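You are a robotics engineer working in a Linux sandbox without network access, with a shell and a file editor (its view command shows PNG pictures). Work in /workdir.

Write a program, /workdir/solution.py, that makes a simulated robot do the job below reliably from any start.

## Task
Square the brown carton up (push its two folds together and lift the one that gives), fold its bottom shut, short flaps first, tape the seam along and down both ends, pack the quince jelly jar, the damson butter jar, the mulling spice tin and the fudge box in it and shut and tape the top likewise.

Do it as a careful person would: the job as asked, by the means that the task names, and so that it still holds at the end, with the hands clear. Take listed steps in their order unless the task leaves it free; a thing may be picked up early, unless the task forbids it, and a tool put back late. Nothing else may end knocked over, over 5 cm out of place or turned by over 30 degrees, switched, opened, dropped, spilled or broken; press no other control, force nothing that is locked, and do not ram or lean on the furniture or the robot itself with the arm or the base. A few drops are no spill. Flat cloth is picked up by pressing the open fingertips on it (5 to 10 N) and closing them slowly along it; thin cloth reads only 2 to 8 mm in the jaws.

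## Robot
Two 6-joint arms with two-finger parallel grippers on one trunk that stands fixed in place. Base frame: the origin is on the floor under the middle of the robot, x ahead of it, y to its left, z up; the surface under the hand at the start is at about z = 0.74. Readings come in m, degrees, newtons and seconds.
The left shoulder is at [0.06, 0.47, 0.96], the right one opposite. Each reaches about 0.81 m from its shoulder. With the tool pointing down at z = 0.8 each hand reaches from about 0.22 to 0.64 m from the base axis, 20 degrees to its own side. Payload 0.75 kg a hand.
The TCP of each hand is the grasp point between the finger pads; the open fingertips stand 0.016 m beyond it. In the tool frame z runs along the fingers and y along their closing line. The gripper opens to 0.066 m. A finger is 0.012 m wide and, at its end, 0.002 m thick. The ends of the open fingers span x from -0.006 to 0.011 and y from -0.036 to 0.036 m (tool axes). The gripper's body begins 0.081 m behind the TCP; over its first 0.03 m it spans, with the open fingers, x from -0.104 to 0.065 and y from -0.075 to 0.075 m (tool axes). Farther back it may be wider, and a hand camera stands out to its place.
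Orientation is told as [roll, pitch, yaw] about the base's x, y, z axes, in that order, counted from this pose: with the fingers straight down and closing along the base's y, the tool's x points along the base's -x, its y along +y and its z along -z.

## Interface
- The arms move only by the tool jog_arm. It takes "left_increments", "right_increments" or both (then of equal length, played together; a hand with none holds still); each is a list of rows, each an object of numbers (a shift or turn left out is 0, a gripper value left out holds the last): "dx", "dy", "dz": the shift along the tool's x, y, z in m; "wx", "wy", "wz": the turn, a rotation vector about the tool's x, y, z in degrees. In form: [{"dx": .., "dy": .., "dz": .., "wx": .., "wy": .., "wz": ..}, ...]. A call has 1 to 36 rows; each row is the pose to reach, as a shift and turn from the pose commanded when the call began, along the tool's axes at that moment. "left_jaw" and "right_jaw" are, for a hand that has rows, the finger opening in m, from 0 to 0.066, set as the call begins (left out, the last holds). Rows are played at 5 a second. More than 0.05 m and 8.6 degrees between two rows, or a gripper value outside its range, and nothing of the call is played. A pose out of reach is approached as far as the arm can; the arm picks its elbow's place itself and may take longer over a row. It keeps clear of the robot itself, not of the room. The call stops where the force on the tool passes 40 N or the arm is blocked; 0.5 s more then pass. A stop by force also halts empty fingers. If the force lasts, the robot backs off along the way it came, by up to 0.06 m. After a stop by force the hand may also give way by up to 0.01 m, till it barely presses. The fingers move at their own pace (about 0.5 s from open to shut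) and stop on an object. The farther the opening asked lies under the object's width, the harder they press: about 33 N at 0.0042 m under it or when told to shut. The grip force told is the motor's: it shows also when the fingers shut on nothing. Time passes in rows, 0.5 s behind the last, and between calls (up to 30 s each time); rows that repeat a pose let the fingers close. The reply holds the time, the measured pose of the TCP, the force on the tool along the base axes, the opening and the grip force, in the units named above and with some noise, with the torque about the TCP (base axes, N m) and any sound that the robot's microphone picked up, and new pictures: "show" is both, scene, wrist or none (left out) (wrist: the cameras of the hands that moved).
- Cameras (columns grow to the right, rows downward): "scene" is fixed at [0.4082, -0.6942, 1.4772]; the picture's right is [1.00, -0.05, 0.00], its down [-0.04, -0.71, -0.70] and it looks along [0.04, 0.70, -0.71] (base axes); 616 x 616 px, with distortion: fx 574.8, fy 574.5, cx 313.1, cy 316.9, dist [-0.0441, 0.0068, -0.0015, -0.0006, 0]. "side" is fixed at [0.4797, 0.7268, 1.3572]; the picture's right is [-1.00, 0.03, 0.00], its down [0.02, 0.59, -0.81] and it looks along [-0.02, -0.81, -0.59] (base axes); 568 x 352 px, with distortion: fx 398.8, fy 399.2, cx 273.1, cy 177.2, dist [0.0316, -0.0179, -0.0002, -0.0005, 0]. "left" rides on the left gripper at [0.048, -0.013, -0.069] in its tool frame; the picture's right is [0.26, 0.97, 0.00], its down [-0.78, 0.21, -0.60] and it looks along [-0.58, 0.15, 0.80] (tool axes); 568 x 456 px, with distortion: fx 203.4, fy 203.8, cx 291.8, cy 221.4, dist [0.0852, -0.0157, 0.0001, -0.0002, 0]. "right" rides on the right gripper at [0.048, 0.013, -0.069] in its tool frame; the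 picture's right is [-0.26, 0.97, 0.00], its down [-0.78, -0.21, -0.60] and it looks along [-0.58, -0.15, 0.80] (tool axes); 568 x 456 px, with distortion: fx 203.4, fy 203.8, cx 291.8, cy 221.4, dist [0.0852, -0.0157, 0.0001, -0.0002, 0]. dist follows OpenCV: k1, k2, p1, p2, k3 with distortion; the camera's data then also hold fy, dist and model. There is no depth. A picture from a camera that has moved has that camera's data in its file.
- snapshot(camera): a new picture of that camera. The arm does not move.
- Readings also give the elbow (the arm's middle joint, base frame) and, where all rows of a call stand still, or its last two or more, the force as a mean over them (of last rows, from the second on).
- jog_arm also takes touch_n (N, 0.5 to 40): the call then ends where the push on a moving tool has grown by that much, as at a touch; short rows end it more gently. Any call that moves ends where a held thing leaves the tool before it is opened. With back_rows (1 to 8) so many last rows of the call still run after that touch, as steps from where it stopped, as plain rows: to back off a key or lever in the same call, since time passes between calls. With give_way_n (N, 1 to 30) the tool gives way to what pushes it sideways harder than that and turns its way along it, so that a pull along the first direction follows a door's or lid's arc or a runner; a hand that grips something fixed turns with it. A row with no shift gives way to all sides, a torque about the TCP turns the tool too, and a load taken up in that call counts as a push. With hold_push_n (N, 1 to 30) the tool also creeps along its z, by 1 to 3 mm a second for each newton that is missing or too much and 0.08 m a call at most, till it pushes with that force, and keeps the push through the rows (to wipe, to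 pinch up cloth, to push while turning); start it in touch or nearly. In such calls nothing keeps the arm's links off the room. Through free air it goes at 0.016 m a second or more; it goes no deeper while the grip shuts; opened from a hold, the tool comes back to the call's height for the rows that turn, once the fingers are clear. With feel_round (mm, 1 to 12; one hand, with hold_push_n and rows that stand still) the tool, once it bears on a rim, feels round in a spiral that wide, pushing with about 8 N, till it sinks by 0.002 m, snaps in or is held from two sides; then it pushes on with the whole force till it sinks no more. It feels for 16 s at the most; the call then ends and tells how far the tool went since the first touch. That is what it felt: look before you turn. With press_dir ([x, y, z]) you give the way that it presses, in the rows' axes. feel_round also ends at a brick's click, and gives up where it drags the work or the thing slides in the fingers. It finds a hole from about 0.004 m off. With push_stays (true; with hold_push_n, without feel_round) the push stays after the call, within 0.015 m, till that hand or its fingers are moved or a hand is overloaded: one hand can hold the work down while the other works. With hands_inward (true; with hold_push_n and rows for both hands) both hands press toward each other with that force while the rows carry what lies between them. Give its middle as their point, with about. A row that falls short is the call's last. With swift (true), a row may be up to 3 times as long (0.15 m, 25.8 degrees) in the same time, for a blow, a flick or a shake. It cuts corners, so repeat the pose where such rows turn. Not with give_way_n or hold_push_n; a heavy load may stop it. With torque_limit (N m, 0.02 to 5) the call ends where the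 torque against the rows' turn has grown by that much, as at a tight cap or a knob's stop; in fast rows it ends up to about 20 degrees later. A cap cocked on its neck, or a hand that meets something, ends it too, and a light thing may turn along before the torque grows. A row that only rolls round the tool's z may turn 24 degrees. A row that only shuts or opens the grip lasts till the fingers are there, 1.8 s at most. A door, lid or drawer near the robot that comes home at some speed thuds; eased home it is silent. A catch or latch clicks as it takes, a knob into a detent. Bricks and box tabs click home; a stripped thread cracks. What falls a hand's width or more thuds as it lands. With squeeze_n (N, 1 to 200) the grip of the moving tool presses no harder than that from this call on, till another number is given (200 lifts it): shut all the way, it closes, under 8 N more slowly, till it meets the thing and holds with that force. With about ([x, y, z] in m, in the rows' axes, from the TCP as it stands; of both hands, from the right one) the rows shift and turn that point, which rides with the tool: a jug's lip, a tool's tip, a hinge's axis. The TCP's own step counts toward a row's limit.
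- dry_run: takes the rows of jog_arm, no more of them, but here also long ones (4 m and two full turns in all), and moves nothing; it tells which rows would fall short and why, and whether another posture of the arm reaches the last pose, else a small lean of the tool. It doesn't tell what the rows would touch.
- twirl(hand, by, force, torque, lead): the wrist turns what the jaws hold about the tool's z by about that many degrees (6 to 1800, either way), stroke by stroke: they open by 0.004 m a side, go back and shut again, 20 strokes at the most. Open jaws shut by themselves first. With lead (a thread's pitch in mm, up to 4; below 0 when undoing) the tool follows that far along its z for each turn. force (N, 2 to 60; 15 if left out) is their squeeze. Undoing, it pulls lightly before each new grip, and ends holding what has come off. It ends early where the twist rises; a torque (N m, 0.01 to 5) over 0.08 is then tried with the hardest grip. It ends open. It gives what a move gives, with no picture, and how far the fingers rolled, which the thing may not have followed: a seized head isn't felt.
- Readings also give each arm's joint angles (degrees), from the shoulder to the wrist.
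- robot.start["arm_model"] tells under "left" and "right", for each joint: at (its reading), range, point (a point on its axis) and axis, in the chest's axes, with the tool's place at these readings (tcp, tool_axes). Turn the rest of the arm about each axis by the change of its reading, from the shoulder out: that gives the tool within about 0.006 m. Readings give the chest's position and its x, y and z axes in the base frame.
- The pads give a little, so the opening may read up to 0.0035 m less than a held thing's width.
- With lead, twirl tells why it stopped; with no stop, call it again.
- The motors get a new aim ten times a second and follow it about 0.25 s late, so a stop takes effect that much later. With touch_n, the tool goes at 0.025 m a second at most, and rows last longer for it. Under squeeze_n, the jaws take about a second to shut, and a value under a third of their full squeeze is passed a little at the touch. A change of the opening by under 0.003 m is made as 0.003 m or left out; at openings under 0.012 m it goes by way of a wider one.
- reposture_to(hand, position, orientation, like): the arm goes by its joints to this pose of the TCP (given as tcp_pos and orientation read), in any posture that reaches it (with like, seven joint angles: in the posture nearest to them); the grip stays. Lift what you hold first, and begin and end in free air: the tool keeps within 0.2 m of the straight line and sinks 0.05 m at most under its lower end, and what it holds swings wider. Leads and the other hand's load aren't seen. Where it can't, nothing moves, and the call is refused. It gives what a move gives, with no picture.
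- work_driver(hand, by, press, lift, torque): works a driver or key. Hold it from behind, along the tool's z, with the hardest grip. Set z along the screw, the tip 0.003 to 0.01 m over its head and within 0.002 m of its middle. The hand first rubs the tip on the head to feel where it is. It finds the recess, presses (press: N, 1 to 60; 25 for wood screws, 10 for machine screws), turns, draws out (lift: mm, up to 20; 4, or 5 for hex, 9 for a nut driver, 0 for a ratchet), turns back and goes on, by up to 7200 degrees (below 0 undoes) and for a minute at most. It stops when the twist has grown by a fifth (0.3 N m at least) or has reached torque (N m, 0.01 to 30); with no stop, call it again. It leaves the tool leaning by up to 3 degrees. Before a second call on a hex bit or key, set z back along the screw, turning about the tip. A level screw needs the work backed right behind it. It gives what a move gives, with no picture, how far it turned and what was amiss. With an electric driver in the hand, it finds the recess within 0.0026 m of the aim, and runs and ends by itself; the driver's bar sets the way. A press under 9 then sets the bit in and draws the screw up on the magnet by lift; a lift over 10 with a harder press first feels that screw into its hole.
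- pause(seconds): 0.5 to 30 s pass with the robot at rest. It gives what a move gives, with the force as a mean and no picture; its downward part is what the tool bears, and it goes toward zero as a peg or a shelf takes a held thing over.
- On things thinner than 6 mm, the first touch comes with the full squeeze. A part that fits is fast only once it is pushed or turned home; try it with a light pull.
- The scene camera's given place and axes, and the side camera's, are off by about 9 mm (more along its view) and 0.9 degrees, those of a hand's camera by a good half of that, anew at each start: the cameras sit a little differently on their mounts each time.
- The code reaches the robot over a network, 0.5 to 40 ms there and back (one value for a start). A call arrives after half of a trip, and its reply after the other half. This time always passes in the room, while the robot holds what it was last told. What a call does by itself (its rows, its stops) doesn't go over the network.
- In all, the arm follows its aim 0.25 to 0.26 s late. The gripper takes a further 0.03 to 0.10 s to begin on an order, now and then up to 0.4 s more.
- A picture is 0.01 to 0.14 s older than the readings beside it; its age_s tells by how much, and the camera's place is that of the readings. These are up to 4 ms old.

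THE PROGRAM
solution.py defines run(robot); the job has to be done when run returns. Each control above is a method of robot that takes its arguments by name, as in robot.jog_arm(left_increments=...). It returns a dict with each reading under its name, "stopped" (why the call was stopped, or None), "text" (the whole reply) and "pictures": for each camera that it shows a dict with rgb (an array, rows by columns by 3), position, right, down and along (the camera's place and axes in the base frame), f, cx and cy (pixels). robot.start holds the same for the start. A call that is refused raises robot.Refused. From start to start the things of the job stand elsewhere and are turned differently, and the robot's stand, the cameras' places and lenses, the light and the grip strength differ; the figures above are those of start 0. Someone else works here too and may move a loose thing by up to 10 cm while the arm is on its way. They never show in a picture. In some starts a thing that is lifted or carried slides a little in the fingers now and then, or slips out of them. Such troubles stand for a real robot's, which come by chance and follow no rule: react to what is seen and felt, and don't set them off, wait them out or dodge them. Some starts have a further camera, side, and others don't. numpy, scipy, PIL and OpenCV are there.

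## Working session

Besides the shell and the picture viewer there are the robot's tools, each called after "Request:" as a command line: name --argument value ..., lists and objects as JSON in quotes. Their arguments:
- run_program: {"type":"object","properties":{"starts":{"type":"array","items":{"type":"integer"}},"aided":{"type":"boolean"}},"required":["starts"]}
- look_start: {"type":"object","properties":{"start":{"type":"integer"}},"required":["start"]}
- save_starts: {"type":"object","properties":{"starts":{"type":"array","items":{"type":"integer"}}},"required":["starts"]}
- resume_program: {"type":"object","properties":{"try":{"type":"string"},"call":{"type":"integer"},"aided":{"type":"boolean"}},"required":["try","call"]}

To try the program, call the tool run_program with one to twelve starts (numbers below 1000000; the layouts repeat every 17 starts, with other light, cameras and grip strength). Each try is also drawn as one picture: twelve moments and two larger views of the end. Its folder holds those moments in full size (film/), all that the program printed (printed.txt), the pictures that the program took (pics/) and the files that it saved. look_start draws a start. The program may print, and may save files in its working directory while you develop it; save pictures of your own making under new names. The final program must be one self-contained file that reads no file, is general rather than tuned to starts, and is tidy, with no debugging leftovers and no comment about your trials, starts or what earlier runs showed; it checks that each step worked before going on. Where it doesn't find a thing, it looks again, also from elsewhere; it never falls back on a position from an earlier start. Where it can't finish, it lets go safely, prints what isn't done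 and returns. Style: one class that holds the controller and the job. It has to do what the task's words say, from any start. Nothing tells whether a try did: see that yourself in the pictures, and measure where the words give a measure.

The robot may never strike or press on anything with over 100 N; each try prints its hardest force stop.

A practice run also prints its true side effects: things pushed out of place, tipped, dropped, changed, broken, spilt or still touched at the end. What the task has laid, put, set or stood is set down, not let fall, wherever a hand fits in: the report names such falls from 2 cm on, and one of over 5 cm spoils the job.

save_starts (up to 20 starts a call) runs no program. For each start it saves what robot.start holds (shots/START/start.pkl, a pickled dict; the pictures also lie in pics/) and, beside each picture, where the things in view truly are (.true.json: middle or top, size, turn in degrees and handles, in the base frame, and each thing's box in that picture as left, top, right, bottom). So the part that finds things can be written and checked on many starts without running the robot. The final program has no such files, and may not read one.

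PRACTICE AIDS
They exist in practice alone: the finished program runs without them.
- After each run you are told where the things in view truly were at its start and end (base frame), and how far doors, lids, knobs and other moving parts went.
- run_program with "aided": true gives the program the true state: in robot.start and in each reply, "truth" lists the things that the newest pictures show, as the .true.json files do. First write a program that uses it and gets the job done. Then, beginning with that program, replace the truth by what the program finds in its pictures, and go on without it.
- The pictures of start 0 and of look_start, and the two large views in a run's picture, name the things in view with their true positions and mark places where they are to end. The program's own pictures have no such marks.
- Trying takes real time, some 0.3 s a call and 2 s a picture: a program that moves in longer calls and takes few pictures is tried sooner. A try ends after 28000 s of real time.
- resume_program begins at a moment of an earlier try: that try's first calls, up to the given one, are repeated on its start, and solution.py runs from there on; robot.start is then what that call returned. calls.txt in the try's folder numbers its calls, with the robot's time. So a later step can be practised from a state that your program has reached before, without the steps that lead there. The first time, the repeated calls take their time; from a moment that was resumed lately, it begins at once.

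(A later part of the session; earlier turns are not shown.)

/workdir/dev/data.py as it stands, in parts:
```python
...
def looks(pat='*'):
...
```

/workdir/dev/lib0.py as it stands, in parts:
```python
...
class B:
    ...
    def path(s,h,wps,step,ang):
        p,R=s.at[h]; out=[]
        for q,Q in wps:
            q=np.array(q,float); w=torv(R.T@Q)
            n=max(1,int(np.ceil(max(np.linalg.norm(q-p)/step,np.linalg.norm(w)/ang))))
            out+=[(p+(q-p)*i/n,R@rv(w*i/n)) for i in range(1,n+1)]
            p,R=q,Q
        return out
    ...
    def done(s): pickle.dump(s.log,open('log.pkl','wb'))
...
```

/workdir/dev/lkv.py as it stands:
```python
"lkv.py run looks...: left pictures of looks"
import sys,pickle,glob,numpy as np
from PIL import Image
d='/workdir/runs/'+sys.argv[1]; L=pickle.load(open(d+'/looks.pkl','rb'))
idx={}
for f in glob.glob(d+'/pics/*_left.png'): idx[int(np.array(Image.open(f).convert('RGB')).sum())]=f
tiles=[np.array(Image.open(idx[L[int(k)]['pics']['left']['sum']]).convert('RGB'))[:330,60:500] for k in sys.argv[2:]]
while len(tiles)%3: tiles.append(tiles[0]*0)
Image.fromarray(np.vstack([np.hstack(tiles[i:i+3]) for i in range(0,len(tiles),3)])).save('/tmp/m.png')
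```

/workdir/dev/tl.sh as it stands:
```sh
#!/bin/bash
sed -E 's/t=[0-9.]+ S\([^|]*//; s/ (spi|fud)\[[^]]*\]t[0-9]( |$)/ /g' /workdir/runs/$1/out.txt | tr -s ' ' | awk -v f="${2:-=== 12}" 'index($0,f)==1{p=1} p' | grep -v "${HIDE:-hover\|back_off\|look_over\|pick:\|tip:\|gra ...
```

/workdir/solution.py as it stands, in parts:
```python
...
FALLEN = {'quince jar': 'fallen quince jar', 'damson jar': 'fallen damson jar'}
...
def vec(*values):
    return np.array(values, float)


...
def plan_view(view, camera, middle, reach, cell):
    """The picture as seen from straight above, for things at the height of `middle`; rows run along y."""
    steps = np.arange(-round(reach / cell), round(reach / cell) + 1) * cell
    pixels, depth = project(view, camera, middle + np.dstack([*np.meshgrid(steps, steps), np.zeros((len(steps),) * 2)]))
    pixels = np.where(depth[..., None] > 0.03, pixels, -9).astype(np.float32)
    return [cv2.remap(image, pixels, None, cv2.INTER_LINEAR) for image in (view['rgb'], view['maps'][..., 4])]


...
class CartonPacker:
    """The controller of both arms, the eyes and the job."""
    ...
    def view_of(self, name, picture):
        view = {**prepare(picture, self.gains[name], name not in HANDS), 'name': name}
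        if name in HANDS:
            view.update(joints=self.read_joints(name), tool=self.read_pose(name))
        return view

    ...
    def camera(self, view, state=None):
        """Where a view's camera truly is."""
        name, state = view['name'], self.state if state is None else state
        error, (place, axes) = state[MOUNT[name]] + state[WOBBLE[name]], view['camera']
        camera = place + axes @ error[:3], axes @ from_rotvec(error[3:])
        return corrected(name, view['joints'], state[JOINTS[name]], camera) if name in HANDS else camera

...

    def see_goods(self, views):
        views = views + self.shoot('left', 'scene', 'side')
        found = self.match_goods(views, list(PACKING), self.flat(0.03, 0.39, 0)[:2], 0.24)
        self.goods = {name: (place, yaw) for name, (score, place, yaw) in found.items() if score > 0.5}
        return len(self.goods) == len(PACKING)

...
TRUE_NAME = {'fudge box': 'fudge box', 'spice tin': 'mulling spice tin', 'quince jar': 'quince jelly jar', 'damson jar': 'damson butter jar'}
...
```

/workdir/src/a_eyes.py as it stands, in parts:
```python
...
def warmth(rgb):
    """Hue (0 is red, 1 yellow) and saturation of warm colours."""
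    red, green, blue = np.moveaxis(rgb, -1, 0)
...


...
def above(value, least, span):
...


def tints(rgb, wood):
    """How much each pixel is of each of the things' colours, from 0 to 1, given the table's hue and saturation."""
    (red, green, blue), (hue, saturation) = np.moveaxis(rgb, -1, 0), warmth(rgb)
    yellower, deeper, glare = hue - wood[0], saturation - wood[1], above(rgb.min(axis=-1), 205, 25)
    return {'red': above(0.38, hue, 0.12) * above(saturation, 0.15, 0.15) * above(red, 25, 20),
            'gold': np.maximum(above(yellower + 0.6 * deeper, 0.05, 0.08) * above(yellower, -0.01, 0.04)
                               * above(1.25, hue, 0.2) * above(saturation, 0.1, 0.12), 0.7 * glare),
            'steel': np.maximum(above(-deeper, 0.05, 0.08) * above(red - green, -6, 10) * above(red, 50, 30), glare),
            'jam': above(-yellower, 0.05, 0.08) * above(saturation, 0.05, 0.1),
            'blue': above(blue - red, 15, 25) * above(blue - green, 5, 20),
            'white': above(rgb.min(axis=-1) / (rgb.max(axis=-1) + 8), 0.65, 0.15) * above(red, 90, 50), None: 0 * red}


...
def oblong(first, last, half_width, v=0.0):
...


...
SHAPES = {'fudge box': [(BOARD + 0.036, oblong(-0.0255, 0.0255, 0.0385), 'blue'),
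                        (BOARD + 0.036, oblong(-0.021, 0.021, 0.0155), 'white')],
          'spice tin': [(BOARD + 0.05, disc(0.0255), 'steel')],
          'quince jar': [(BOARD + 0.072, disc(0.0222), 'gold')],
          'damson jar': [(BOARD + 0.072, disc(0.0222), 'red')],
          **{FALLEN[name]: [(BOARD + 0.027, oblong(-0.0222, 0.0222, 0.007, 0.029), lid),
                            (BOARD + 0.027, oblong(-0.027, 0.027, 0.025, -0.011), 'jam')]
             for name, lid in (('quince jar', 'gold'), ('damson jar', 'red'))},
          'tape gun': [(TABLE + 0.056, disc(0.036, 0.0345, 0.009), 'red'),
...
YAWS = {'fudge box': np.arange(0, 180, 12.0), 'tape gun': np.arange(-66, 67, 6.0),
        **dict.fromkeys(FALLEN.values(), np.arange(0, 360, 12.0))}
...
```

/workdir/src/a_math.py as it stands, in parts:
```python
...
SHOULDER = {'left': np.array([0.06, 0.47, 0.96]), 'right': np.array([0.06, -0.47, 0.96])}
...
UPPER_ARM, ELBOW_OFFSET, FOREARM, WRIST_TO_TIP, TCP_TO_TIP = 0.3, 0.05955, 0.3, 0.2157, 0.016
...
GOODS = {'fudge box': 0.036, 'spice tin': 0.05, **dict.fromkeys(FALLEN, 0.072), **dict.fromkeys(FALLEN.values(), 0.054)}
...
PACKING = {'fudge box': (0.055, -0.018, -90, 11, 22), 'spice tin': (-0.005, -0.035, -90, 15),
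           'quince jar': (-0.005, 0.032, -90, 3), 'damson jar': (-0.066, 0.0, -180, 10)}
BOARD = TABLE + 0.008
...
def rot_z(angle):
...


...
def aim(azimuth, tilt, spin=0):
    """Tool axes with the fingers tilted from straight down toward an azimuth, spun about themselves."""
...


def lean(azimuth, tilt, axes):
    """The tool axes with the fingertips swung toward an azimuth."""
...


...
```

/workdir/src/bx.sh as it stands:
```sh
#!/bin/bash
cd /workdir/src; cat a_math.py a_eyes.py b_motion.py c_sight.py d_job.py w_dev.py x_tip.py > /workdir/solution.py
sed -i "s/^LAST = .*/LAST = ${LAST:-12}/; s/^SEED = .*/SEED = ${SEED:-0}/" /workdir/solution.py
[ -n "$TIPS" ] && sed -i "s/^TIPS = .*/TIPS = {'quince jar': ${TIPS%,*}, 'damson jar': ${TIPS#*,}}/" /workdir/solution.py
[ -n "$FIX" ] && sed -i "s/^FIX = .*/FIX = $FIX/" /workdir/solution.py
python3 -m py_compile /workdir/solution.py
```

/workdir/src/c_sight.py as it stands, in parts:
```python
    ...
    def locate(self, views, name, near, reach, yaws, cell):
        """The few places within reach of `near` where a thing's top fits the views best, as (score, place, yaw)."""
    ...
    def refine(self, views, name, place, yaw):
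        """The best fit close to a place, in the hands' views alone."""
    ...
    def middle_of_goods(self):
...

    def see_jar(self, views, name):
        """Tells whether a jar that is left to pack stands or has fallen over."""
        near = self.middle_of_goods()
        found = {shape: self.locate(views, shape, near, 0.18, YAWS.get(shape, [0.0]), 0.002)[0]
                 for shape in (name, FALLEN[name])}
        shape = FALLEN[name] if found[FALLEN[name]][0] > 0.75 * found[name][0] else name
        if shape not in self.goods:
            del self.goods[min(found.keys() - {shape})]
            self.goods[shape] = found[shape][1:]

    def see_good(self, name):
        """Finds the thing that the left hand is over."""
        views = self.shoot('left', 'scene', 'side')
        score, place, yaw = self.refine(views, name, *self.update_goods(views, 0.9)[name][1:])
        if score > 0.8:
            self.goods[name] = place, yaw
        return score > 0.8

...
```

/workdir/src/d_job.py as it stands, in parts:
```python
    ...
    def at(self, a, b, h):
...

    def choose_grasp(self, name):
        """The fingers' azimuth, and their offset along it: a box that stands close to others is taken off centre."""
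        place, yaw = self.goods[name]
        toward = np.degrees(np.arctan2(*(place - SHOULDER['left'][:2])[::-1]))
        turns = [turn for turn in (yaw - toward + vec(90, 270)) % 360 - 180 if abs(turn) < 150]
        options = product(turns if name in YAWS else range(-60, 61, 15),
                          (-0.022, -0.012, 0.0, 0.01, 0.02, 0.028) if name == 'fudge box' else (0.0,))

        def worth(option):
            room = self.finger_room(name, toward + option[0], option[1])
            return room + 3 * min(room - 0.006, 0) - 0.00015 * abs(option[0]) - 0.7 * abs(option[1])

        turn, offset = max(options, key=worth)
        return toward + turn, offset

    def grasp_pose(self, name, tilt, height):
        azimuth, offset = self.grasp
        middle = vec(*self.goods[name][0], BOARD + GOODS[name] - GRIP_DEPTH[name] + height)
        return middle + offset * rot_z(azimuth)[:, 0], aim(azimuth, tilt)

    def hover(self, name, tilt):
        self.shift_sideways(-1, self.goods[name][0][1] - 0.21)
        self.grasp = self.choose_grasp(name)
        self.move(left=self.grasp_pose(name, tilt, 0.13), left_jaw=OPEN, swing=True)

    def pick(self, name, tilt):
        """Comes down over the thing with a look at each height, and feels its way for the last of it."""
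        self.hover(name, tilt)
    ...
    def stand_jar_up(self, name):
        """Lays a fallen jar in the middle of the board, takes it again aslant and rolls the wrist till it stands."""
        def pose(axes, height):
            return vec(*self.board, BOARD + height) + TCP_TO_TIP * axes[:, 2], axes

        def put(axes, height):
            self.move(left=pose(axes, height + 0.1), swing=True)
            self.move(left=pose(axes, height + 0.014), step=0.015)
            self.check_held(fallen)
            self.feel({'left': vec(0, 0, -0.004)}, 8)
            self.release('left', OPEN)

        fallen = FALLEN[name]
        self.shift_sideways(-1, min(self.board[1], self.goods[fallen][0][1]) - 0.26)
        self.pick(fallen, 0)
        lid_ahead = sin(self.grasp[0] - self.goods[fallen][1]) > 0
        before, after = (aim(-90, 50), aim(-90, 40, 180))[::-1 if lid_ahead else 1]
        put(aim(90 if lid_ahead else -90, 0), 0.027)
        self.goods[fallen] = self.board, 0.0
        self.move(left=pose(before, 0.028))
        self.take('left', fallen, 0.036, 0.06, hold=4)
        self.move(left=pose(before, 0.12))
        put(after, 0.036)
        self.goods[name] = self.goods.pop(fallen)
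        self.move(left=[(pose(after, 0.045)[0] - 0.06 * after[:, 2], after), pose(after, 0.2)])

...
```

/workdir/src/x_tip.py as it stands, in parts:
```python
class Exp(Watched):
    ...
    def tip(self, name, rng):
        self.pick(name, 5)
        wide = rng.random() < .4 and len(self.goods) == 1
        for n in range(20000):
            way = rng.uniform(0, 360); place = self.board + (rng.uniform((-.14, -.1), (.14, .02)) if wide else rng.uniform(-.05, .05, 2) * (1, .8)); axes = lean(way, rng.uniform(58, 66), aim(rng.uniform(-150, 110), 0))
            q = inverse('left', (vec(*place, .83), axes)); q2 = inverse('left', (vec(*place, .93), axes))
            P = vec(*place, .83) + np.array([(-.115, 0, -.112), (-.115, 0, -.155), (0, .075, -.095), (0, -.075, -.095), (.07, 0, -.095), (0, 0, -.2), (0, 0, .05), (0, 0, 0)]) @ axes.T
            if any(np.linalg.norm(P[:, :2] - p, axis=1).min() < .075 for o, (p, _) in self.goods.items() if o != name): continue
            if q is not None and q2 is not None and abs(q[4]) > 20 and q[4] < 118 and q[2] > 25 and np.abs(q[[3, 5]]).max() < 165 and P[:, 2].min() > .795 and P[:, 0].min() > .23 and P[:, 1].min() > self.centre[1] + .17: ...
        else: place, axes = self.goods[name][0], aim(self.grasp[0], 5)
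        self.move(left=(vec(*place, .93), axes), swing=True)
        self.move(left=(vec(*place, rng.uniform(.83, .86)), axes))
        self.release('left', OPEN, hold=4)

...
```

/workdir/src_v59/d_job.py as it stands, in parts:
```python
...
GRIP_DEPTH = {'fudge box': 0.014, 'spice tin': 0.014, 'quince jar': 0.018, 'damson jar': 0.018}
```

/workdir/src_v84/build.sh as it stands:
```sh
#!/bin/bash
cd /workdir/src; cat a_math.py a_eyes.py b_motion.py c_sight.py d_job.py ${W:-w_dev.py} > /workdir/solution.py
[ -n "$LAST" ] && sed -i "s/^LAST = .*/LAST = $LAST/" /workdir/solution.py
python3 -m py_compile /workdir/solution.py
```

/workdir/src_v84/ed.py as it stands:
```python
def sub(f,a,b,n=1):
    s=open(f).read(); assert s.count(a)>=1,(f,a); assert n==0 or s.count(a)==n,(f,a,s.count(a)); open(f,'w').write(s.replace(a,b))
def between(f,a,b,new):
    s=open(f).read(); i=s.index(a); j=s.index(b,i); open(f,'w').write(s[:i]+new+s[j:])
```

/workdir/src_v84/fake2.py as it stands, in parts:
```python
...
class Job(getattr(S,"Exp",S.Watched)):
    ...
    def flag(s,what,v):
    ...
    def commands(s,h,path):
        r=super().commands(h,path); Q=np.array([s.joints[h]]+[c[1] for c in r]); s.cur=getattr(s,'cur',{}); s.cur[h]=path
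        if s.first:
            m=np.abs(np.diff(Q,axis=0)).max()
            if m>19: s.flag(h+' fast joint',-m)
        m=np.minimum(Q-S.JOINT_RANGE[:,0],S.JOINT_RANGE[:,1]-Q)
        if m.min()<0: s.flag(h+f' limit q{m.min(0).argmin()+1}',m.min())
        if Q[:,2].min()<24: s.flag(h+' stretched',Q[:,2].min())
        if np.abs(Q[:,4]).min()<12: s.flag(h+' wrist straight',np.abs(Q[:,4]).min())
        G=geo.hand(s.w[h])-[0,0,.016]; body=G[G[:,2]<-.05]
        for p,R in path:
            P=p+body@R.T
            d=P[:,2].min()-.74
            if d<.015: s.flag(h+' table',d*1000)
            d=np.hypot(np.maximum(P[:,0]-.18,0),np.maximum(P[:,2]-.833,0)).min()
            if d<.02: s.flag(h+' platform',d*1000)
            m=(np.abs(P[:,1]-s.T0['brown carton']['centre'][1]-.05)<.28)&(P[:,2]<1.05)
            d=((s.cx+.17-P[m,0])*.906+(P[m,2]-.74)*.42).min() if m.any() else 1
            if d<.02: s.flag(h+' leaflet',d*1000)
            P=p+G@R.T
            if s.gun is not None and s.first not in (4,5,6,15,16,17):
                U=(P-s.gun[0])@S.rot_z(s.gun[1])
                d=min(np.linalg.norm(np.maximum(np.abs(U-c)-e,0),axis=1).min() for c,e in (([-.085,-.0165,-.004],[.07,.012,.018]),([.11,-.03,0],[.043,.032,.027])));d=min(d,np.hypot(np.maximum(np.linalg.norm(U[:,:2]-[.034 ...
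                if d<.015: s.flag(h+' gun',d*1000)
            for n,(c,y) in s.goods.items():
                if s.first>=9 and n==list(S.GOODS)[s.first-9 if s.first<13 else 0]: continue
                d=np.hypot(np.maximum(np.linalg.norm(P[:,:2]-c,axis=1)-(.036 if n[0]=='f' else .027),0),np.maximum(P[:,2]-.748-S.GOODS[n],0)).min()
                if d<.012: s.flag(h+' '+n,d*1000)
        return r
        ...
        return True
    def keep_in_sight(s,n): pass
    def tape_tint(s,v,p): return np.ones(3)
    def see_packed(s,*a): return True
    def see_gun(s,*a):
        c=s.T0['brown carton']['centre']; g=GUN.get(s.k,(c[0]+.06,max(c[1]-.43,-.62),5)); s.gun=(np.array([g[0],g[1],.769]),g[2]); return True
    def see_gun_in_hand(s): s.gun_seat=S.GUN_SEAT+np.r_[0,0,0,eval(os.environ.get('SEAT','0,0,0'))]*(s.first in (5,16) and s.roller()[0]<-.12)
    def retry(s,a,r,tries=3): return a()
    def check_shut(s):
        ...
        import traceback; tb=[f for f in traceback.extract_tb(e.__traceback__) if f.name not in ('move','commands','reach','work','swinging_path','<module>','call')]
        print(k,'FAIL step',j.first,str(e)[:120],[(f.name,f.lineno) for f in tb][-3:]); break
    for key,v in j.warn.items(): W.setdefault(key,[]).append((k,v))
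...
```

View /tmp/m.png

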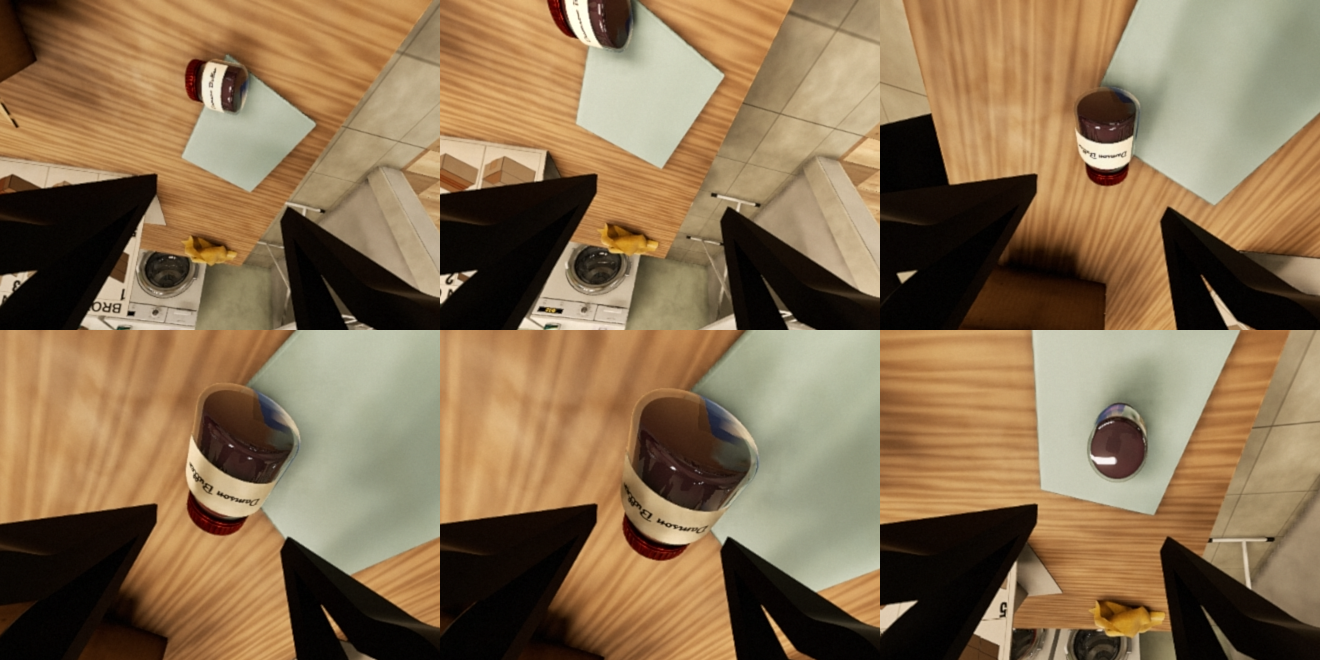

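```bash
cd /workdir/dev; cat > fallen.py <<'E'
"collects the looks at jars from runs into fallen.pkl"
import sys,glob,pickle,os,numpy as np,importlib.util
from PIL import Image
sp=importlib.util.spec_from_file_location('sol','/workdir/solution.py'); S=importlib.util.module_from_spec(sp); sp.loader.exec_module(S)
def load(d):
    L=pickle.load(open(d+'/looks.pkl','rb')); idx={}
    first=min([l['n'] for l in L if l['step']>=11]+[9999])
    for f in glob.glob(d+'/pics/*.png'):
        if int(os.path.basename(f).split('_')[0])>=first-5: idx[f[:-4].split('_')[-1],int(np.array(Image.open(f).convert('RGB')).sum())]=f
    out=[]; pend=[]
    for k,l in enumerate(L):
        if l['step']<11 or l['tag'] not in ('look_over_goods','see_good','keep_in_sight'): continue
        me=pickle.loads(l['me']); me={x:me[x] for x in ('state','gains','goods','cameras')}
        pics={c:{**p,'file':idx[c,p['sum']]} for c,p in l['pics'].items()}
        item=[(c,p,l['L']) for c,p in pics.items()]
        if l['tag']=='look_over_goods':
            pend+=[(x,l['T']) for x in item]
            if 'scene' not in pics: continue
            item=[x for x,_ in pend]; T={}
            for _,t in pend: T.update(t)
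            pend=[]
        else: T=l['T']
        out.append(dict(run=d[-12:],k=k,tag=l['tag'],me=me,item=item,T={n:T.get(t) for n,t in S.TRUE_NAME.items()}))
    return out
def job(e):
    j=S.CartonPacker.__new__(S.CartonPacker); j.__dict__.update(pickle.loads(pickle.dumps(e['me']))); views=[]
    for c,p,L in e['item']:
        j.reading=L; views.append(j.view_of(c,{**p,'rgb':np.array(Image.open(p['file']).convert('RGB'))}))
    return j,views
if __name__=='__main__':
    E=sum([load(d) for p in sys.argv[1:] for d in sorted(glob.glob('/workdir/runs/'+p))],[]); pickle.dump(E,open('fallen.pkl','wb')); print(len(E))
E
python3 fallen.py 088_start* 089_start* 2>&1 | tail -3; cd /workdir/dev; python3 fallen.py "088_start*" "089_start*"; cat > fv.py <<'E'
from fallen import *
import cv2
E=pickle.load(open('fallen.pkl','rb')); tiles=[]
for e in E:
    for n in S.FALLEN:
        t=e['T'][n]
        if e['tag']=='see_good' and t and 45<t['tilt']<135 and S.FALLEN[n] in e['me']['goods'] and t['centre'][2]>.7:
            j,v=job(e); p,y=j.goods[S.FALLEN[n]]
            if np.linalg.norm(p-t['centre'][:2])>.08: continue
            rgb,_=S.plan_view(v[0],j.camera(v[0]),S.vec(*t['centre'][:2],.775),.06,.0008); rgb=np.uint8(rgb).copy(); cv2.putText(rgb,f"{e['run'][-3:]} {e['k']}",(2,12),0,.4,(0,0,255)); tiles.append(rgb)
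while len(tiles)%9: tiles.append(tiles[0]*0)
Image.fromarray(np.vstack([np.hstack(tiles[i:i+9]) for i in range(0,len(tiles),9)])).save('/tmp/m.png')
E
python3 fv.py
```

```text
303
303
```

View /tmp/m.png

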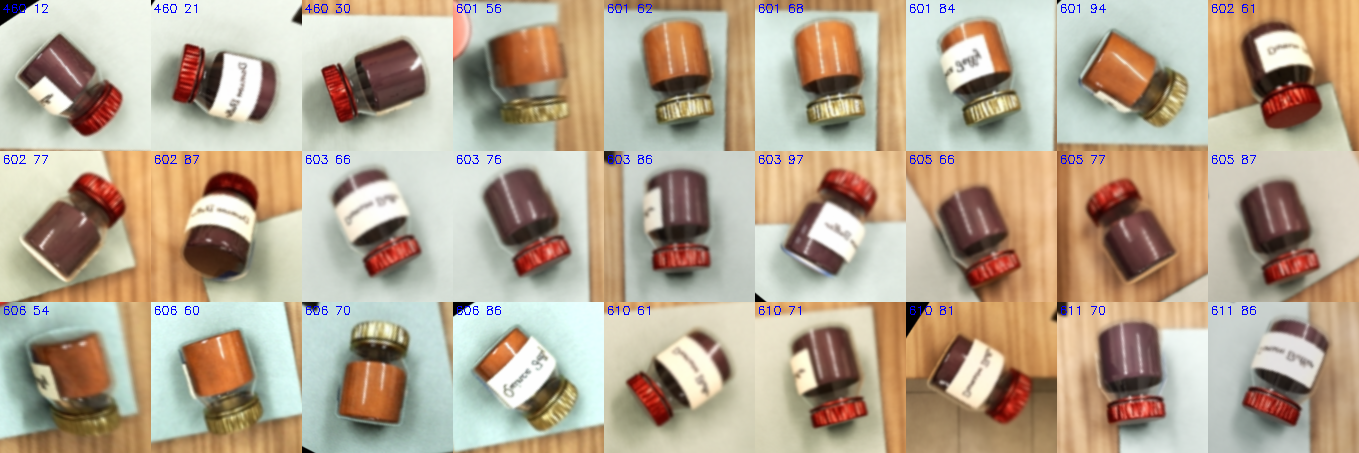

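```bash
cd /workdir/dev; cat > fe.py <<'E'
from fallen import *
E=pickle.load(open('fallen.pkl','rb')); old=S.tints; above=S.above; ob=S.oblong
J=[(e,)+job(e) for e in E if e['tag']=='look_over_goods' or any(f in e['me']['goods'] for f in S.FALLEN.values())]
def variant(lid,body,label,z=.027):
    def tints(rgb,wood):
        t=old(rgb,wood); hue,sat=S.warmth(rgb)
        t['scarlet']=t['red']*above(sat,.45,.15)*above(.25,hue,.1)
        t['jam']=np.maximum(above(wood[0]-hue,.05,.08)*above(sat,.05,.1)*(1-t['scarlet']),label*t['steel']); return t
    S.tints=tints
    for n,c in (('quince jar','gold'),('damson jar','scarlet')): S.SHAPES[S.FALLEN[n]]=[(S.BOARD+z,ob(*lid),c),(S.BOARD+z,ob(*body),'jam')]
    R={k:[] for k in ('fal','ratio','false','falseratio','err','hover','flip','keep','across','along','yaw')}
    for e,j,v in J:
        for n,f in S.FALLEN.items():
            t=e['T'][n]
            if not t or t['centre'][2]<.7 or t['tilt']>135 or (n not in j.goods and f not in j.goods): continue
            c=np.array(t['centre'][:2]); tag=f"{e['run'][-3:]}/{e['k']}"
            if e['tag']=='look_over_goods':
                if 'up' not in e.setdefault(n,{}): e[n]['up']=j.locate(v,n,j.middle_of_goods(),.18,[0.],.002)[0][0]
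                s,p,y=j.locate(v,f,j.middle_of_goods(),.18,S.YAWS[f],.002)[0]
                if t['tilt']>45: R['fal'].append((s,tag)); R['ratio'].append((s/e[n]['up'],tag)); R['err'].append((-1000*np.linalg.norm(p-c),tag))
                else: R['false'].append((-s,tag)); R['falseratio'].append((-s/e[n]['up'],tag))
            elif f in j.goods and t['tilt']>45 and np.linalg.norm(j.goods[f][0]-c)<.08:
                y0=j.goods[f][1]+(180 if tag in('602/88','602/89') else 0); y0=y0+(t['yaw']-y0+90)%180-90
                if e['tag']=='see_good':
                    a,b=(j.locate(v,f,c,.04,y+np.arange(-24,25,12.),.002)[0][0] for y in (y0,y0+180)); R['flip'].append((a-b,tag))
                s,p,y=j.refine(v,f,c,y0); R['hover' if e['tag']=='see_good' else 'keep'].append((s,tag))
                d=(p-c)@S.rot_z(y0)[:2,:2]; R['across'].append((-abs(d[0])*1000,tag)); R['along'].append((-abs(d[1])*1000,tag)); R['yaw'].append((-abs(y-y0),tag))
    print(lid,body,label,z)
    for k,r in R.items(): r.sort(); print('  ',k,len(r),f'med {r[len(r)//2][0]:.2f}',' '.join(f'{a:.2f}({b})' for a,b in r[:3]))
L=(-.0222,.0222,.007,.029)
for a in eval(sys.argv[1]): variant(*a)
E
python3 fe.py "[(L,(-.027,.027,.025,-.011),0),(L,(-.024,.024,.02,-.013),1)]" > /tmp/a.txt & python3 fe.py "[((-.0222,.0222,.008,.028),(-.025,.025,.022,-.012),1),((-.0222,.0222,.008,.028),(-.025,.025,.022,-.012),.6)]"; wait; cat /tmp/a.txt
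```

```text
(-0.0222, 0.0222, 0.008, 0.028) (-0.025, 0.025, 0.022, -0.012) 1 0.027
   fal 25 med 1.08 0.84(605/75) 0.90(610/60) 0.92(610/80)
   ratio 25 med 1.81 0.83(610/60) 1.00(606/53) 1.15(605/75)
   false 28 med -0.61 -0.82(604/57) -0.78(606/53) -0.72(611/62)
   falseratio 28 med -0.40 -0.67(604/57) -0.53(604/69) -0.52(608/76)
   err 25 med -4.99 -11.11(605/64) -10.98(460/11) -10.71(601/93)
   hover 27 med 1.25 1.08(611/86) 1.09(603/86) 1.15(611/70)
   flip 27 med 0.39 0.18(603/86) 0.26(601/94) 0.29(606/60)
   keep 54 med 1.20 0.51(606/56) 0.88(606/55) 0.91(602/89)
   across 81 med -1.41 -9.41(460/13) -9.26(460/12) -8.53(460/14)
   along 81 med -2.76 -16.28(602/79) -14.98(606/55) -12.78(602/78)
   yaw 81 med -1.50 -7.50(602/61) -7.50(602/62) -7.50(602/63)
(-0.0222, 0.0222, 0.008, 0.028) (-0.025, 0.025, 0.022, -0.012) 0.6 0.027
   fal 25 med 1.07 0.84(605/75) 0.87(610/80) 0.88(610/60)
   ratio 25 med 1.67 0.82(610/60) 1.02(606/53) 1.09(460/20)
   false 28 med -0.60 -0.82(604/57) -0.80(606/53) -0.73(601/55)
   falseratio 28 med -0.37 -0.67(604/57) -0.52(604/69) -0.49(608/70)
   err 25 med -4.99 -56.59(610/80) -11.11(605/64) -10.98(460/11)
   hover 27 med 1.26 0.98(611/86) 1.06(603/86) 1.15(603/66)
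   flip 27 med 0.39 0.19(603/86) 0.26(601/94) 0.29(606/60)
   keep 54 med 1.16 0.50(606/56) 0.89(602/89) 0.90(606/55)
   across 81 med -1.62 -9.41(460/13) -9.26(460/12) -8.53(460/14)
   along 81 med -2.76 -16.28(602/79) -14.98(606/55) -11.53(606/56)
   yaw 81 med -1.50 -7.50(602/61) -7.50(602/62) -7.50(602/63)
```

```bash
cat /tmp/a.txt; cd /workdir/runs; HIDE="zzz" ../dev/tl.sh 089_start606 "=== 11" | awk '/jar#53/{p=1} p' | grep -v "pick:1787" | cut -c1-150 | head -24; python3 ../dev/lkv.py 089_start606 51 52 54 55 56 60
```

```text
 jar#53 qui[330 318]ERR[-82 -81] y0 0.99 fal[414 404]ERR[2 5]5 y348 1.07 TRUE [0.412, 0.399, 0.775] 90 163.0
 jar#53 dam[329 320]ERR[-4 0] y0 1.75 fal[421 392]ERR[88 72]76 y252 0.90 TRUE [0.333, 0.32, 0.784] 0 176.0
 goods#53 dam[329 320]ERR[-4 0] 1.75 fal[413 406]ERR[1 7]5 1.06
 grasp damson jar -29 0.0 room 20
[343] hover:1776 |l e=[0 0 0] F=[ 1 -1 6] w=66 qui[412 399 775]t90
 refine#54 dam[330 320]ERR[-3 0] 2.07
 grasp damson jar -29 0.0 room 20
[347] hover:1776 |l e=[ 0 0 -2] F=[-7 3 -2] w=66 qui[412 399 775]t90
[348] pick:1784 |l e=[1 0 1] F=[3 0 5] w=66 qui[412 399 775]t90
 refine#55 dam[330 319]ERR[-3 -1] 2.04
[350] pick:1784 |l e=[1 0 1] F=[2 0 6] w=66 qui[412 399 775]t90
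 refine#56 dam[329 320]ERR[-4 0] 1.99
[352] pick:1786 |l e=[ 2 -1 0] F=[ 2 -2 7] w=66 qui[412 399 775]t90
[359] pick:1789 |l e=[2 0 0] F=[0 1 7] w=44 qui[412 399 775]t90
[360] pick:1790 |l e=[-1 1 -4] F=[ 1 1 -11] w=44 qui[412 399 775]t90 dam[331 322 907]t1
[361] place:1802 |l e=[-2 2 -2] F=[-12 14 -8] w=44 qui[412 399 775]t90 dam[342 90 967]t8
 see#57 ag[36 59 -4 62] 0.4s [340 -51] A0 sk-1 fl[ 0 -57 1 -58] ERR[-2 -1 0 0][ 0 0 1 -3] 
[366] place:1805 |l e=[ 1 2 -2] F=[-8 17 -2] w=44 qui[412 399 775]t90 dam[280 -48 832]t2
[367] place:1806 |l e=[ 0 1 -2] F=[-12 25 -2] w=44 qui[412 399 775]t90 dam[278 -47 787]t2
[368] place:1810 |l e=[0 0 0] F=[-11 24 0] w=63 qui[412 399 775]t90
[369] place:1811 |l e=[ 0 1 -4] F=[ 9 -13 0] w=63 qui[412 399 775]t90
 packed#58 damson jar True
[371] place:1814 |l e=[ 0 -1 -3] F=[ 11 -14 2] w=63 qui[412 399 775]t90
 see#59 ag[35 54 28 65] 0.4s [340 -51] A0 sk-1 fl[ -1 -57 1 -58] ERR[-3 -1 0 0][-1 1 1 -3] dam[-62 4 37]t1
```

View /tmp/m.png

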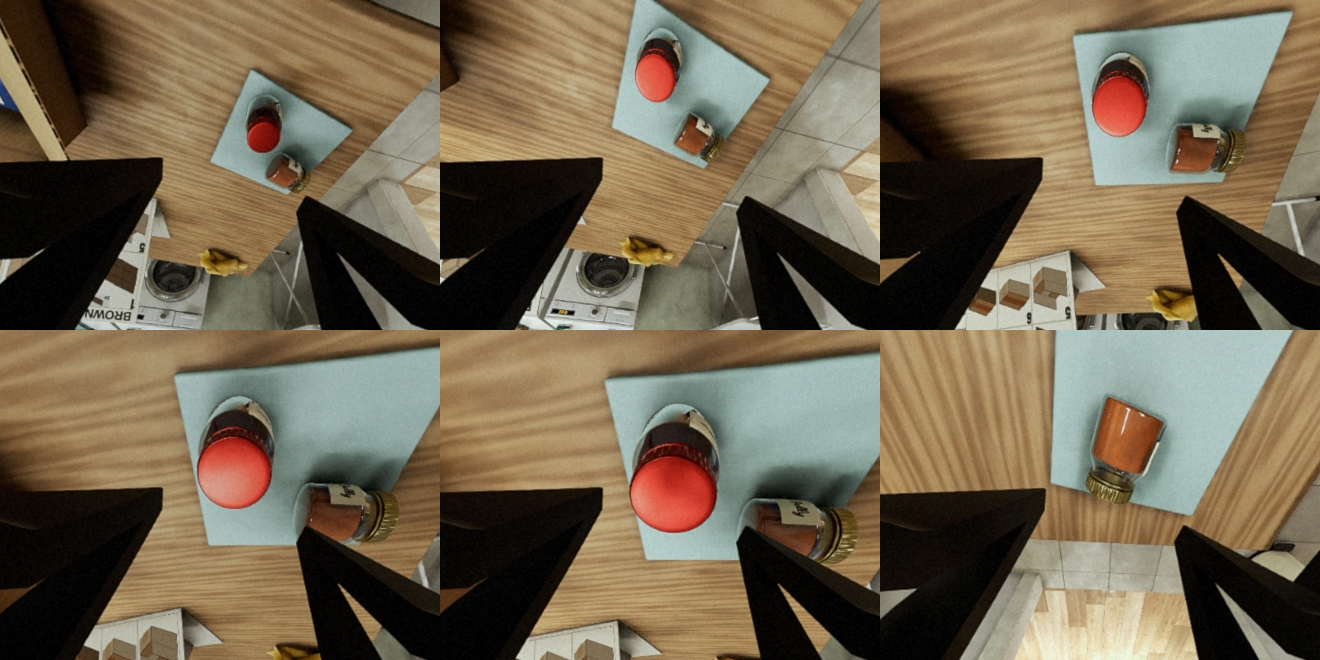

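```bash
cd /workdir/dev; sed -i "s/elif f in j.goods and t\['tilt'\]>45 and/elif f in j.goods and len(j.goods)==1 and t['tilt']>45 and/" fe.py; python3 fe.py "[(L,(-.024,.024,.02,-.013),1),(L,(-.026,.026,.024,-.011),1),((-.023,.023,.009,.029),(-.025,.025,.024,-.012),1)]"
```

```text
(-0.0222, 0.0222, 0.007, 0.029) (-0.024, 0.024, 0.02, -0.013) 1 0.027
   fal 25 med 1.11 0.90(610/80) 0.91(605/75) 0.94(606/85)
   ratio 25 med 1.77 0.88(610/60) 0.99(606/53) 1.16(460/20)
   false 28 med -0.62 -0.81(604/57) -0.75(606/53) -0.72(601/55)
   falseratio 28 med -0.37 -0.66(604/57) -0.54(604/69) -0.52(608/76)
   err 25 med -4.39 -59.18(610/80) -10.98(460/11) -10.71(601/93)
   hover 25 med 1.29 1.10(603/86) 1.13(611/86) 1.17(606/86)
   flip 25 med 0.41 0.15(603/86) 0.27(602/87) 0.28(606/60)
   keep 50 med 1.20 0.94(603/88) 0.94(611/72) 0.95(602/89)
   across 75 med -1.65 -9.31(460/12) -8.53(460/13) -8.48(460/14)
   along 75 med -3.25 -14.10(601/95) -10.26(602/63) -10.15(602/62)
   yaw 75 med -1.50 -7.50(602/61) -7.50(602/62) -7.50(602/63)
(-0.0222, 0.0222, 0.007, 0.029) (-0.026, 0.026, 0.024, -0.011) 1 0.027
   fal 25 med 1.12 0.84(605/75) 0.90(610/60) 0.94(460/20)
   ratio 25 med 1.87 0.84(610/60) 1.05(606/53) 1.14(460/20)
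   false 28 med -0.61 -0.86(606/53) -0.79(604/57) -0.73(601/55)
   falseratio 28 med -0.40 -0.64(604/57) -0.55(608/70) -0.54(608/76)
   err 25 med -4.83 -58.46(610/80) -11.11(605/64) -10.98(460/11)
   hover 25 med 1.31 1.14(606/70) 1.16(611/86) 1.16(603/86)
   flip 25 med 0.39 0.21(603/86) 0.25(601/94) 0.28(605/77)
   keep 50 med 1.24 1.01(602/89) 1.04(603/88) 1.06(611/72)
   across 75 med -1.53 -9.36(460/14) -9.26(460/12) -8.58(460/13)
   along 75 med -3.25 -10.15(602/63) -9.16(602/62) -8.17(602/61)
   yaw 75 med -1.50 -7.50(602/61) -7.50(602/62) -7.50(602/63)
(-0.023, 0.023, 0.009, 0.029) (-0.025, 0.025, 0.024, -0.012) 1 0.027
   fal 25 med 1.09 0.75(605/75) 0.93(610/60) 0.94(460/20)
   ratio 25 med 1.81 0.86(610/60) 1.03(605/75) 1.05(606/53)
   false 28 med -0.60 -0.82(604/57) -0.79(606/53) -0.71(611/62)
   falseratio 28 med -0.39 -0.67(604/57) -0.54(608/70) -0.54(604/69)
   err 25 med -5.71 -56.59(610/80) -11.11(605/64) -10.98(460/11)
   hover 25 med 1.32 1.09(611/86) 1.17(611/70) 1.17(603/86)
   flip 25 med 0.38 0.21(603/86) 0.31(601/94) 0.31(605/87)
   keep 50 med 1.23 0.83(602/89) 0.90(603/88) 0.93(611/72)
   across 75 med -1.46 -9.36(460/13) -9.31(460/12) -8.73(460/14)
   along 75 med -3.09 -14.20(602/79) -9.16(602/63) -8.17(602/62)
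   yaw 75 med -1.50 -7.50(602/61) -7.50(602/62) -7.50(602/63)
```

```bash
cd /workdir/src; python3 - <<'E'
from ed import *
sub('a_eyes.py', """oblong(-0.027, 0.027, 0.025, -0.011), 'jam')]
             for name, lid in (('quince jar', 'gold'), ('damson jar', 'red'))},""", """oblong(-0.026, 0.026, 0.024, -0.011), 'jam')]
             for name, lid in (('quince jar', 'gold'), ('damson jar', 'scarlet'))},""")
between('a_eyes.py', "    return {'red': above(0.38", "            'blue': above", """    scarlet = above(0.25, hue, 0.1) * above(saturation, 0.45, 0.15) * above(red, 25, 20)
    pale = np.maximum(above(-deeper, 0.05, 0.08) * above(red - green, -6, 10) * above(red, 50, 30), glare)
    return {'red': above(0.38, hue, 0.12) * above(saturation, 0.15, 0.15) * above(red, 25, 20),
            'gold': np.maximum(above(yellower + 0.6 * deeper, 0.05, 0.08) * above(yellower, -0.01, 0.04)
                               * above(1.25, hue, 0.2) * above(saturation, 0.1, 0.12), 0.7 * glare),
            'scarlet': scarlet, 'steel': pale,
            'jam': np.maximum(above(-yellower, 0.05, 0.08) * above(saturation, 0.05, 0.1) * (1 - scarlet), pale),
""")
between('c_sight.py', "    def see_jar(self", "    def see_good(self", '''    def see_jar(self, views, name):
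        """Finds out whether a jar that is left to pack stands or has fallen over, and renames it if need be."""
        found = {shape: self.locate(views, shape, self.middle_of_goods(), 0.18, YAWS.get(shape, [0.0]), 0.002)[0]
                 for shape in (name, FALLEN[name])}
        fallen = found[FALLEN[name]][0] > max(0.8, 0.75 * found[name][0])
        old, new = (name, FALLEN[name]) if fallen else (FALLEN[name], name)
        if self.goods.pop(old, None):
            self.goods[new] = found[new][1:]

''')
E
bash bx.sh; cd ../runs; python3 - <<'E'
import glob,pickle,numpy as np,json
N={'fudge box','mulling spice tin','quince jelly jar','damson butter jar'}
n=0
for d in sorted(glob.glob('0[5-8]*_start*')):
    try: L=pickle.load(open(d+'/looks.pkl','rb'))
    except Exception: continue
    if not L or L[0]['step']>0 or max(l['step'] for l in L)<9: continue
    n+=1; first={}; done=set()
    for l in L:
        for k in N:
            t=l['T'].get(k)
            if not t or k in done or l['step']>12: continue
            c=np.array(t['centre'][:2])
            if k not in first: first[k]=c
            if t['foot_top_z'][0]>.76 or c[1]<0.02: done.add(k); continue
            if np.linalg.norm(c-first[k])>.012 and not d.startswith(('088','089')):
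                r=lambda p:np.linalg.norm(p-[.06,.47]); print(d,int(d.split('start')[1])%17,k[:6],'step',l['step'],l['tag'],np.round(first[k]*1000),np.round((c-first[k])*1000),f'r {r(first[k]):.3f}->{r(c):.3f}',t['foot_top_z'][0]); done.add(k)
print(n)
E
```

```text
074_start402 11 mullin step 10 see_good [439. 402.] [-70. -27.] r 0.385->0.323 0.748
077_start410 2 mullin step 10 see_good [540. 237.] [-51. -21.] r 0.534->0.499 0.748
077_start420 12 fudge  step 9 see_carton [434. 250.] [-17. -23.] r 0.434->0.432 0.748
077_start423 15 mullin step 10 see_good [542. 262.] [ 6. 62.] r 0.525->0.509 0.748
079_start431 6 fudge  step 9 look_over_goods [262. 285.] [ 30. -20.] r 0.274->0.310 0.746
079_start436 11 mullin step 10 look_over_goods [439. 402.] [-88. -15.] r 0.385->0.303 0.748
079_start438 13 fudge  step 9 see_carton [401. 106.] [29. 11.] r 0.499->0.511 0.747
083_start463 4 mullin step 10 keep_in_sight [347. 350.] [ 48. -60.] r 0.311->0.380 0.748
083_start471 12 fudge  step 9 keep_in_sight [434. 250.] [-18. -24.] r 0.434->0.432 0.748
109
```

```bash
cd /workdir/src; python3 - <<'E'
from ed import *
sub('d_job.py', """    def choose_grasp(self, name):""", """    def toward(self, name):
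        return np.degrees(np.arctan2(*(self.goods[name][0] - SHOULDER['left'][:2])[::-1]))

    def choose_grasp(self, name):""")
sub('d_job.py', """        place, yaw = self.goods[name]
        toward = np.degrees(np.arctan2(*(place - SHOULDER['left'][:2])[::-1]))
""", """        toward, yaw = self.toward(name), self.goods[name][1]
""")
between('d_job.py', "    def grasp_pose(self", "    def hover(self", '''    def grasp_pose(self, name, tilt, height):
        """The hand at a height over its grip; it leans outward as far as the arm needs to reach there."""
        azimuth, offset = self.grasp
        point = vec(*self.goods[name][0], BOARD + GOODS[name] - GRIP_DEPTH[name] + height)
        point += offset * rot_z(azimuth)[:, 0]
        for outward in np.arange(0, 15 + 100 * height):
            axes = lean(self.toward(name), outward, aim(azimuth, tilt))
            if np.linalg.norm(point - WRIST_TO_TIP * axes[:, 2] - SHOULDER['left']) < 0.599:
                break
        return point, axes

''')
sub('fake2.py', "    def keep_in_sight(s,n): pass\n", """    def keep_in_sight(s,n): pass
    def pack(s,name,*a):
        if 'FALL' in os.environ and name==os.environ.get('JAR','damson')+' jar' and name in s.goods:
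            g=np.random.default_rng(s.k+100*int(os.environ['FALL'])); d=float(os.environ.get('D',.06))*S.rot_z(g.uniform(0,360))[:2,0]; s.goods[name]=s.goods[name][0]+d,g.uniform(0,360)
            if 'UP' not in os.environ: s.goods[S.FALLEN[name]]=s.goods.pop(name)
        S.CartonPacker.pack(s,name,*a)
""")
sub('fake2.py', "            P=p+G@R.T\n            if s.gun", """            P=p+G@R.T
            if h=='left' and s.first in (11,12) and any(sys._getframe(i).f_code.co_name in ('pick','stand_jar_up') for i in range(3,8)):
                U=(P-s.at(0,0,0))@S.rot_z(s.turn); d=np.linalg.norm(np.maximum(np.c_[np.abs(U[:,0])-.112,U[:,1]-.142,U[:,2]-.048],0),axis=1).min()
                if d<.015: s.flag(h+' flap',d*1000)
            if s.gun""")
sub('fake2.py', "if s.first>=9 and n==list(S.GOODS)[s.first-9 if s.first<13 else 0]: continue", "if s.first>=9 and (n.endswith(list(S.GOODS)[s.first-9 if s.first<13 else 0]) or 'JAR' in os.environ): continue")
sub('fake2.py', "[(f.name,f.lineno) for f in tb][-3:]); break", "[(f.name,f.lineno) for f in tb][-3:])")
E
LAST=12 bash build.sh; FROM=9 python3 fake2.py | cut -c1-200 > /tmp/a.txt & for i in 1; do FALL=$i FROM=12 python3 fake2.py | cut -c1-260; done; wait; cat /tmp/a.txt
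```

```text
0 ok 451; 1 ok 434; 2 ok 469; 3 ok 438; 4 ok 431; 5 ok 443; 6 ok 423; 7 ok 427; 8 ok 454; 9 ok 469; 10 ok 454; 11 ok 405; 12 ok 462; 13 ok 455; 14 ok 430; 15 ok 411; 16 ok 453; 
12 hover 1785 left leaflet : 13:10
12 pick 1793 left flap : 6:14
12 pick 1793 left leaflet : 4:12 13:-39
12 pick 1795 left flap : 5:13 6:7 7:14 10:9
12 pick 1795 left leaflet : 0:15 4:6 8:11 13:-46
12 pick 1796 left flap : 5:13 6:7 7:14 10:9
12 pick 1796 left leaflet : 0:10 4:1 8:6 13:-51
12 pick 1796 left platform : 9:17
12 pick 1799 left flap : 5:13 6:14 7:14 10:10
12 pick 1799 left leaflet : 4:9 8:17 13:-41
12 take 611 left flap : 5:13 6:7 7:14 10:9
12 take 611 left leaflet : 0:10 4:1 8:6 13:-51
12 take 611 left platform : 9:17
0 ok 394; 1 ok 374; 2 ok 413; 3 ok 394; 4 ok 388; 5 ok 388; 6 ok 368; 7 ok 370; 8 ok 396; 9 ok 414; 10 ok 408; 11 ok 362; 12 ok 407; 13 ok 411; 14 ok 388; 15 ok 368; 16 ok 410; 
9 pick 1795 left platform : 6:17
9 pick 1796 left platform : 6:12
9 take 611 left platform : 6:12
10 pick 1793 left leaflet : 15:17
10 pick 1795 left leaflet : 15:10
10 pick 1796 left leaflet : 15:5
10 pick 1796 left quince jar : 12:11
10 pick 1799 left leaflet : 15:14
10 take 611 left leaflet : 15:5
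10 take 611 left quince jar : 12:11
11 pick 1793 left flap : 2:13
11 pick 1795 left flap : 2:6 9:13 12:11
11 pick 1796 left flap : 2:2 9:9 12:7
11 take 611 left flap : 2:2 9:9 12:7
12 pick 1796 left flap : 16:13
12 take 611 left flap : 16:13
```

```bash
cd /workdir/src; python3 - <<'E'
from ed import *
sub('d_job.py', "self.pick(fallen, 0)", "self.pick(fallen, 12)")
sub('d_job.py', "put(aim(90 if lid_ahead else -90, 0), 0.027)", "put(aim(90 if lid_ahead else -90, 12), 0.027)")
E
LAST=12 bash build.sh; f(){ python3 fake2.py "$@" | sed -E 's/[0-9]+ ok [0-9]+; //g' | grep -v "pick 179[35]\|take \|^$" | cut -c1-240; }; (for i in 1 2 3; do echo "-- damson $i"; FALL=$i FROM=12 f; done; echo "-- up"; for i in 1 2 3 4 5 6; do UP=1 D=.04 FALL=$i FROM=12 f 0 7 13 2 6; done) > /tmp/a.txt & for i in 4 5; do echo "-- quince $i"; JAR=quince FALL=$i FROM=11 f; done; for i in 6 7 8 9 10 11; do echo "-- far $i"; JAR=quince FALL=$i FROM=11 f 0 7 6; done; wait; cat /tmp/a.txt
```

```text
-- quince 4
11 pick 1796 left flap : 16:13
-- quince 5
11 pick 1796 left flap : 8:13 16:13
11 pick 1796 left leaflet : 5:12
-- far 6
11 stand_jar_up 1845 left fast joint : 6:-19
-- far 7
11 stand_jar_up 1845 left fast joint : 6:-19
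-- far 8
-- far 9
-- far 10
11 stand_jar_up 1845 left fast joint : 6:-19
-- far 11
-- damson 1
12 pick 1796 left leaflet : 0:6 13:-17
12 pick 1796 left platform : 9:2
12 pick 1799 left leaflet : 0:17 13:-11
-- damson 2
12 pick 1796 left leaflet : 5:2 8:0 16:17
12 pick 1796 left platform : 11:7 12:19
12 pick 1799 left leaflet : 5:8 8:7
12 stand_jar_up 1845 left fast joint : 6:-19
-- damson 3
12 pick 1796 left leaflet : 16:6
12 pick 1796 left platform : 12:10
12 pick 1799 left leaflet : 16:18
-- up
12 pick 1796 left leaflet : 0:5 13:2
12 pick 1799 left leaflet : 0:16 13:9
12 pick 1796 left flap : 13:13 6:14
12 pick 1796 left flap : 13:13 2:11
12 pick 1796 left leaflet : 13:1
12 pick 1799 left leaflet : 13:7
12 pick 1796 left flap : 13:10
12 pick 1796 left leaflet : 13:20
```

```bash
cd /workdir/src; python3 - <<'E'
from ed import *
sub('d_job.py', "self.pick(fallen, 12)", "self.pick(fallen, 6)")
sub('d_job.py', "put(aim(90 if lid_ahead else -90, 12), 0.027)", "put(aim(90 if lid_ahead else -90, 6), 0.027)")
sub('x_tip.py', "self.pick(name, 5)", "self.pick(name, PACKING[name][3])")
sub('x_tip.py', "else: place, axes = self.goods[name][0], aim(self.grasp[0], 5)", "else: place, axes = self.board, aim(self.grasp[0], 60)")
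sub('x_tip.py', "rng.uniform((-.14, -.1), (.14, .02))", "rng.uniform((-.12, -.1), (.12, -.02))")
sub('x_tip.py', "rng.uniform(-.05, .05, 2) * (1, .8)", "rng.uniform(-.05, .05, 2) * (1, .8) - (0, .015)")
E
FIX=False SEED=1 TIPS=4,4 bash bx.sh
```

```text
(no output)
```

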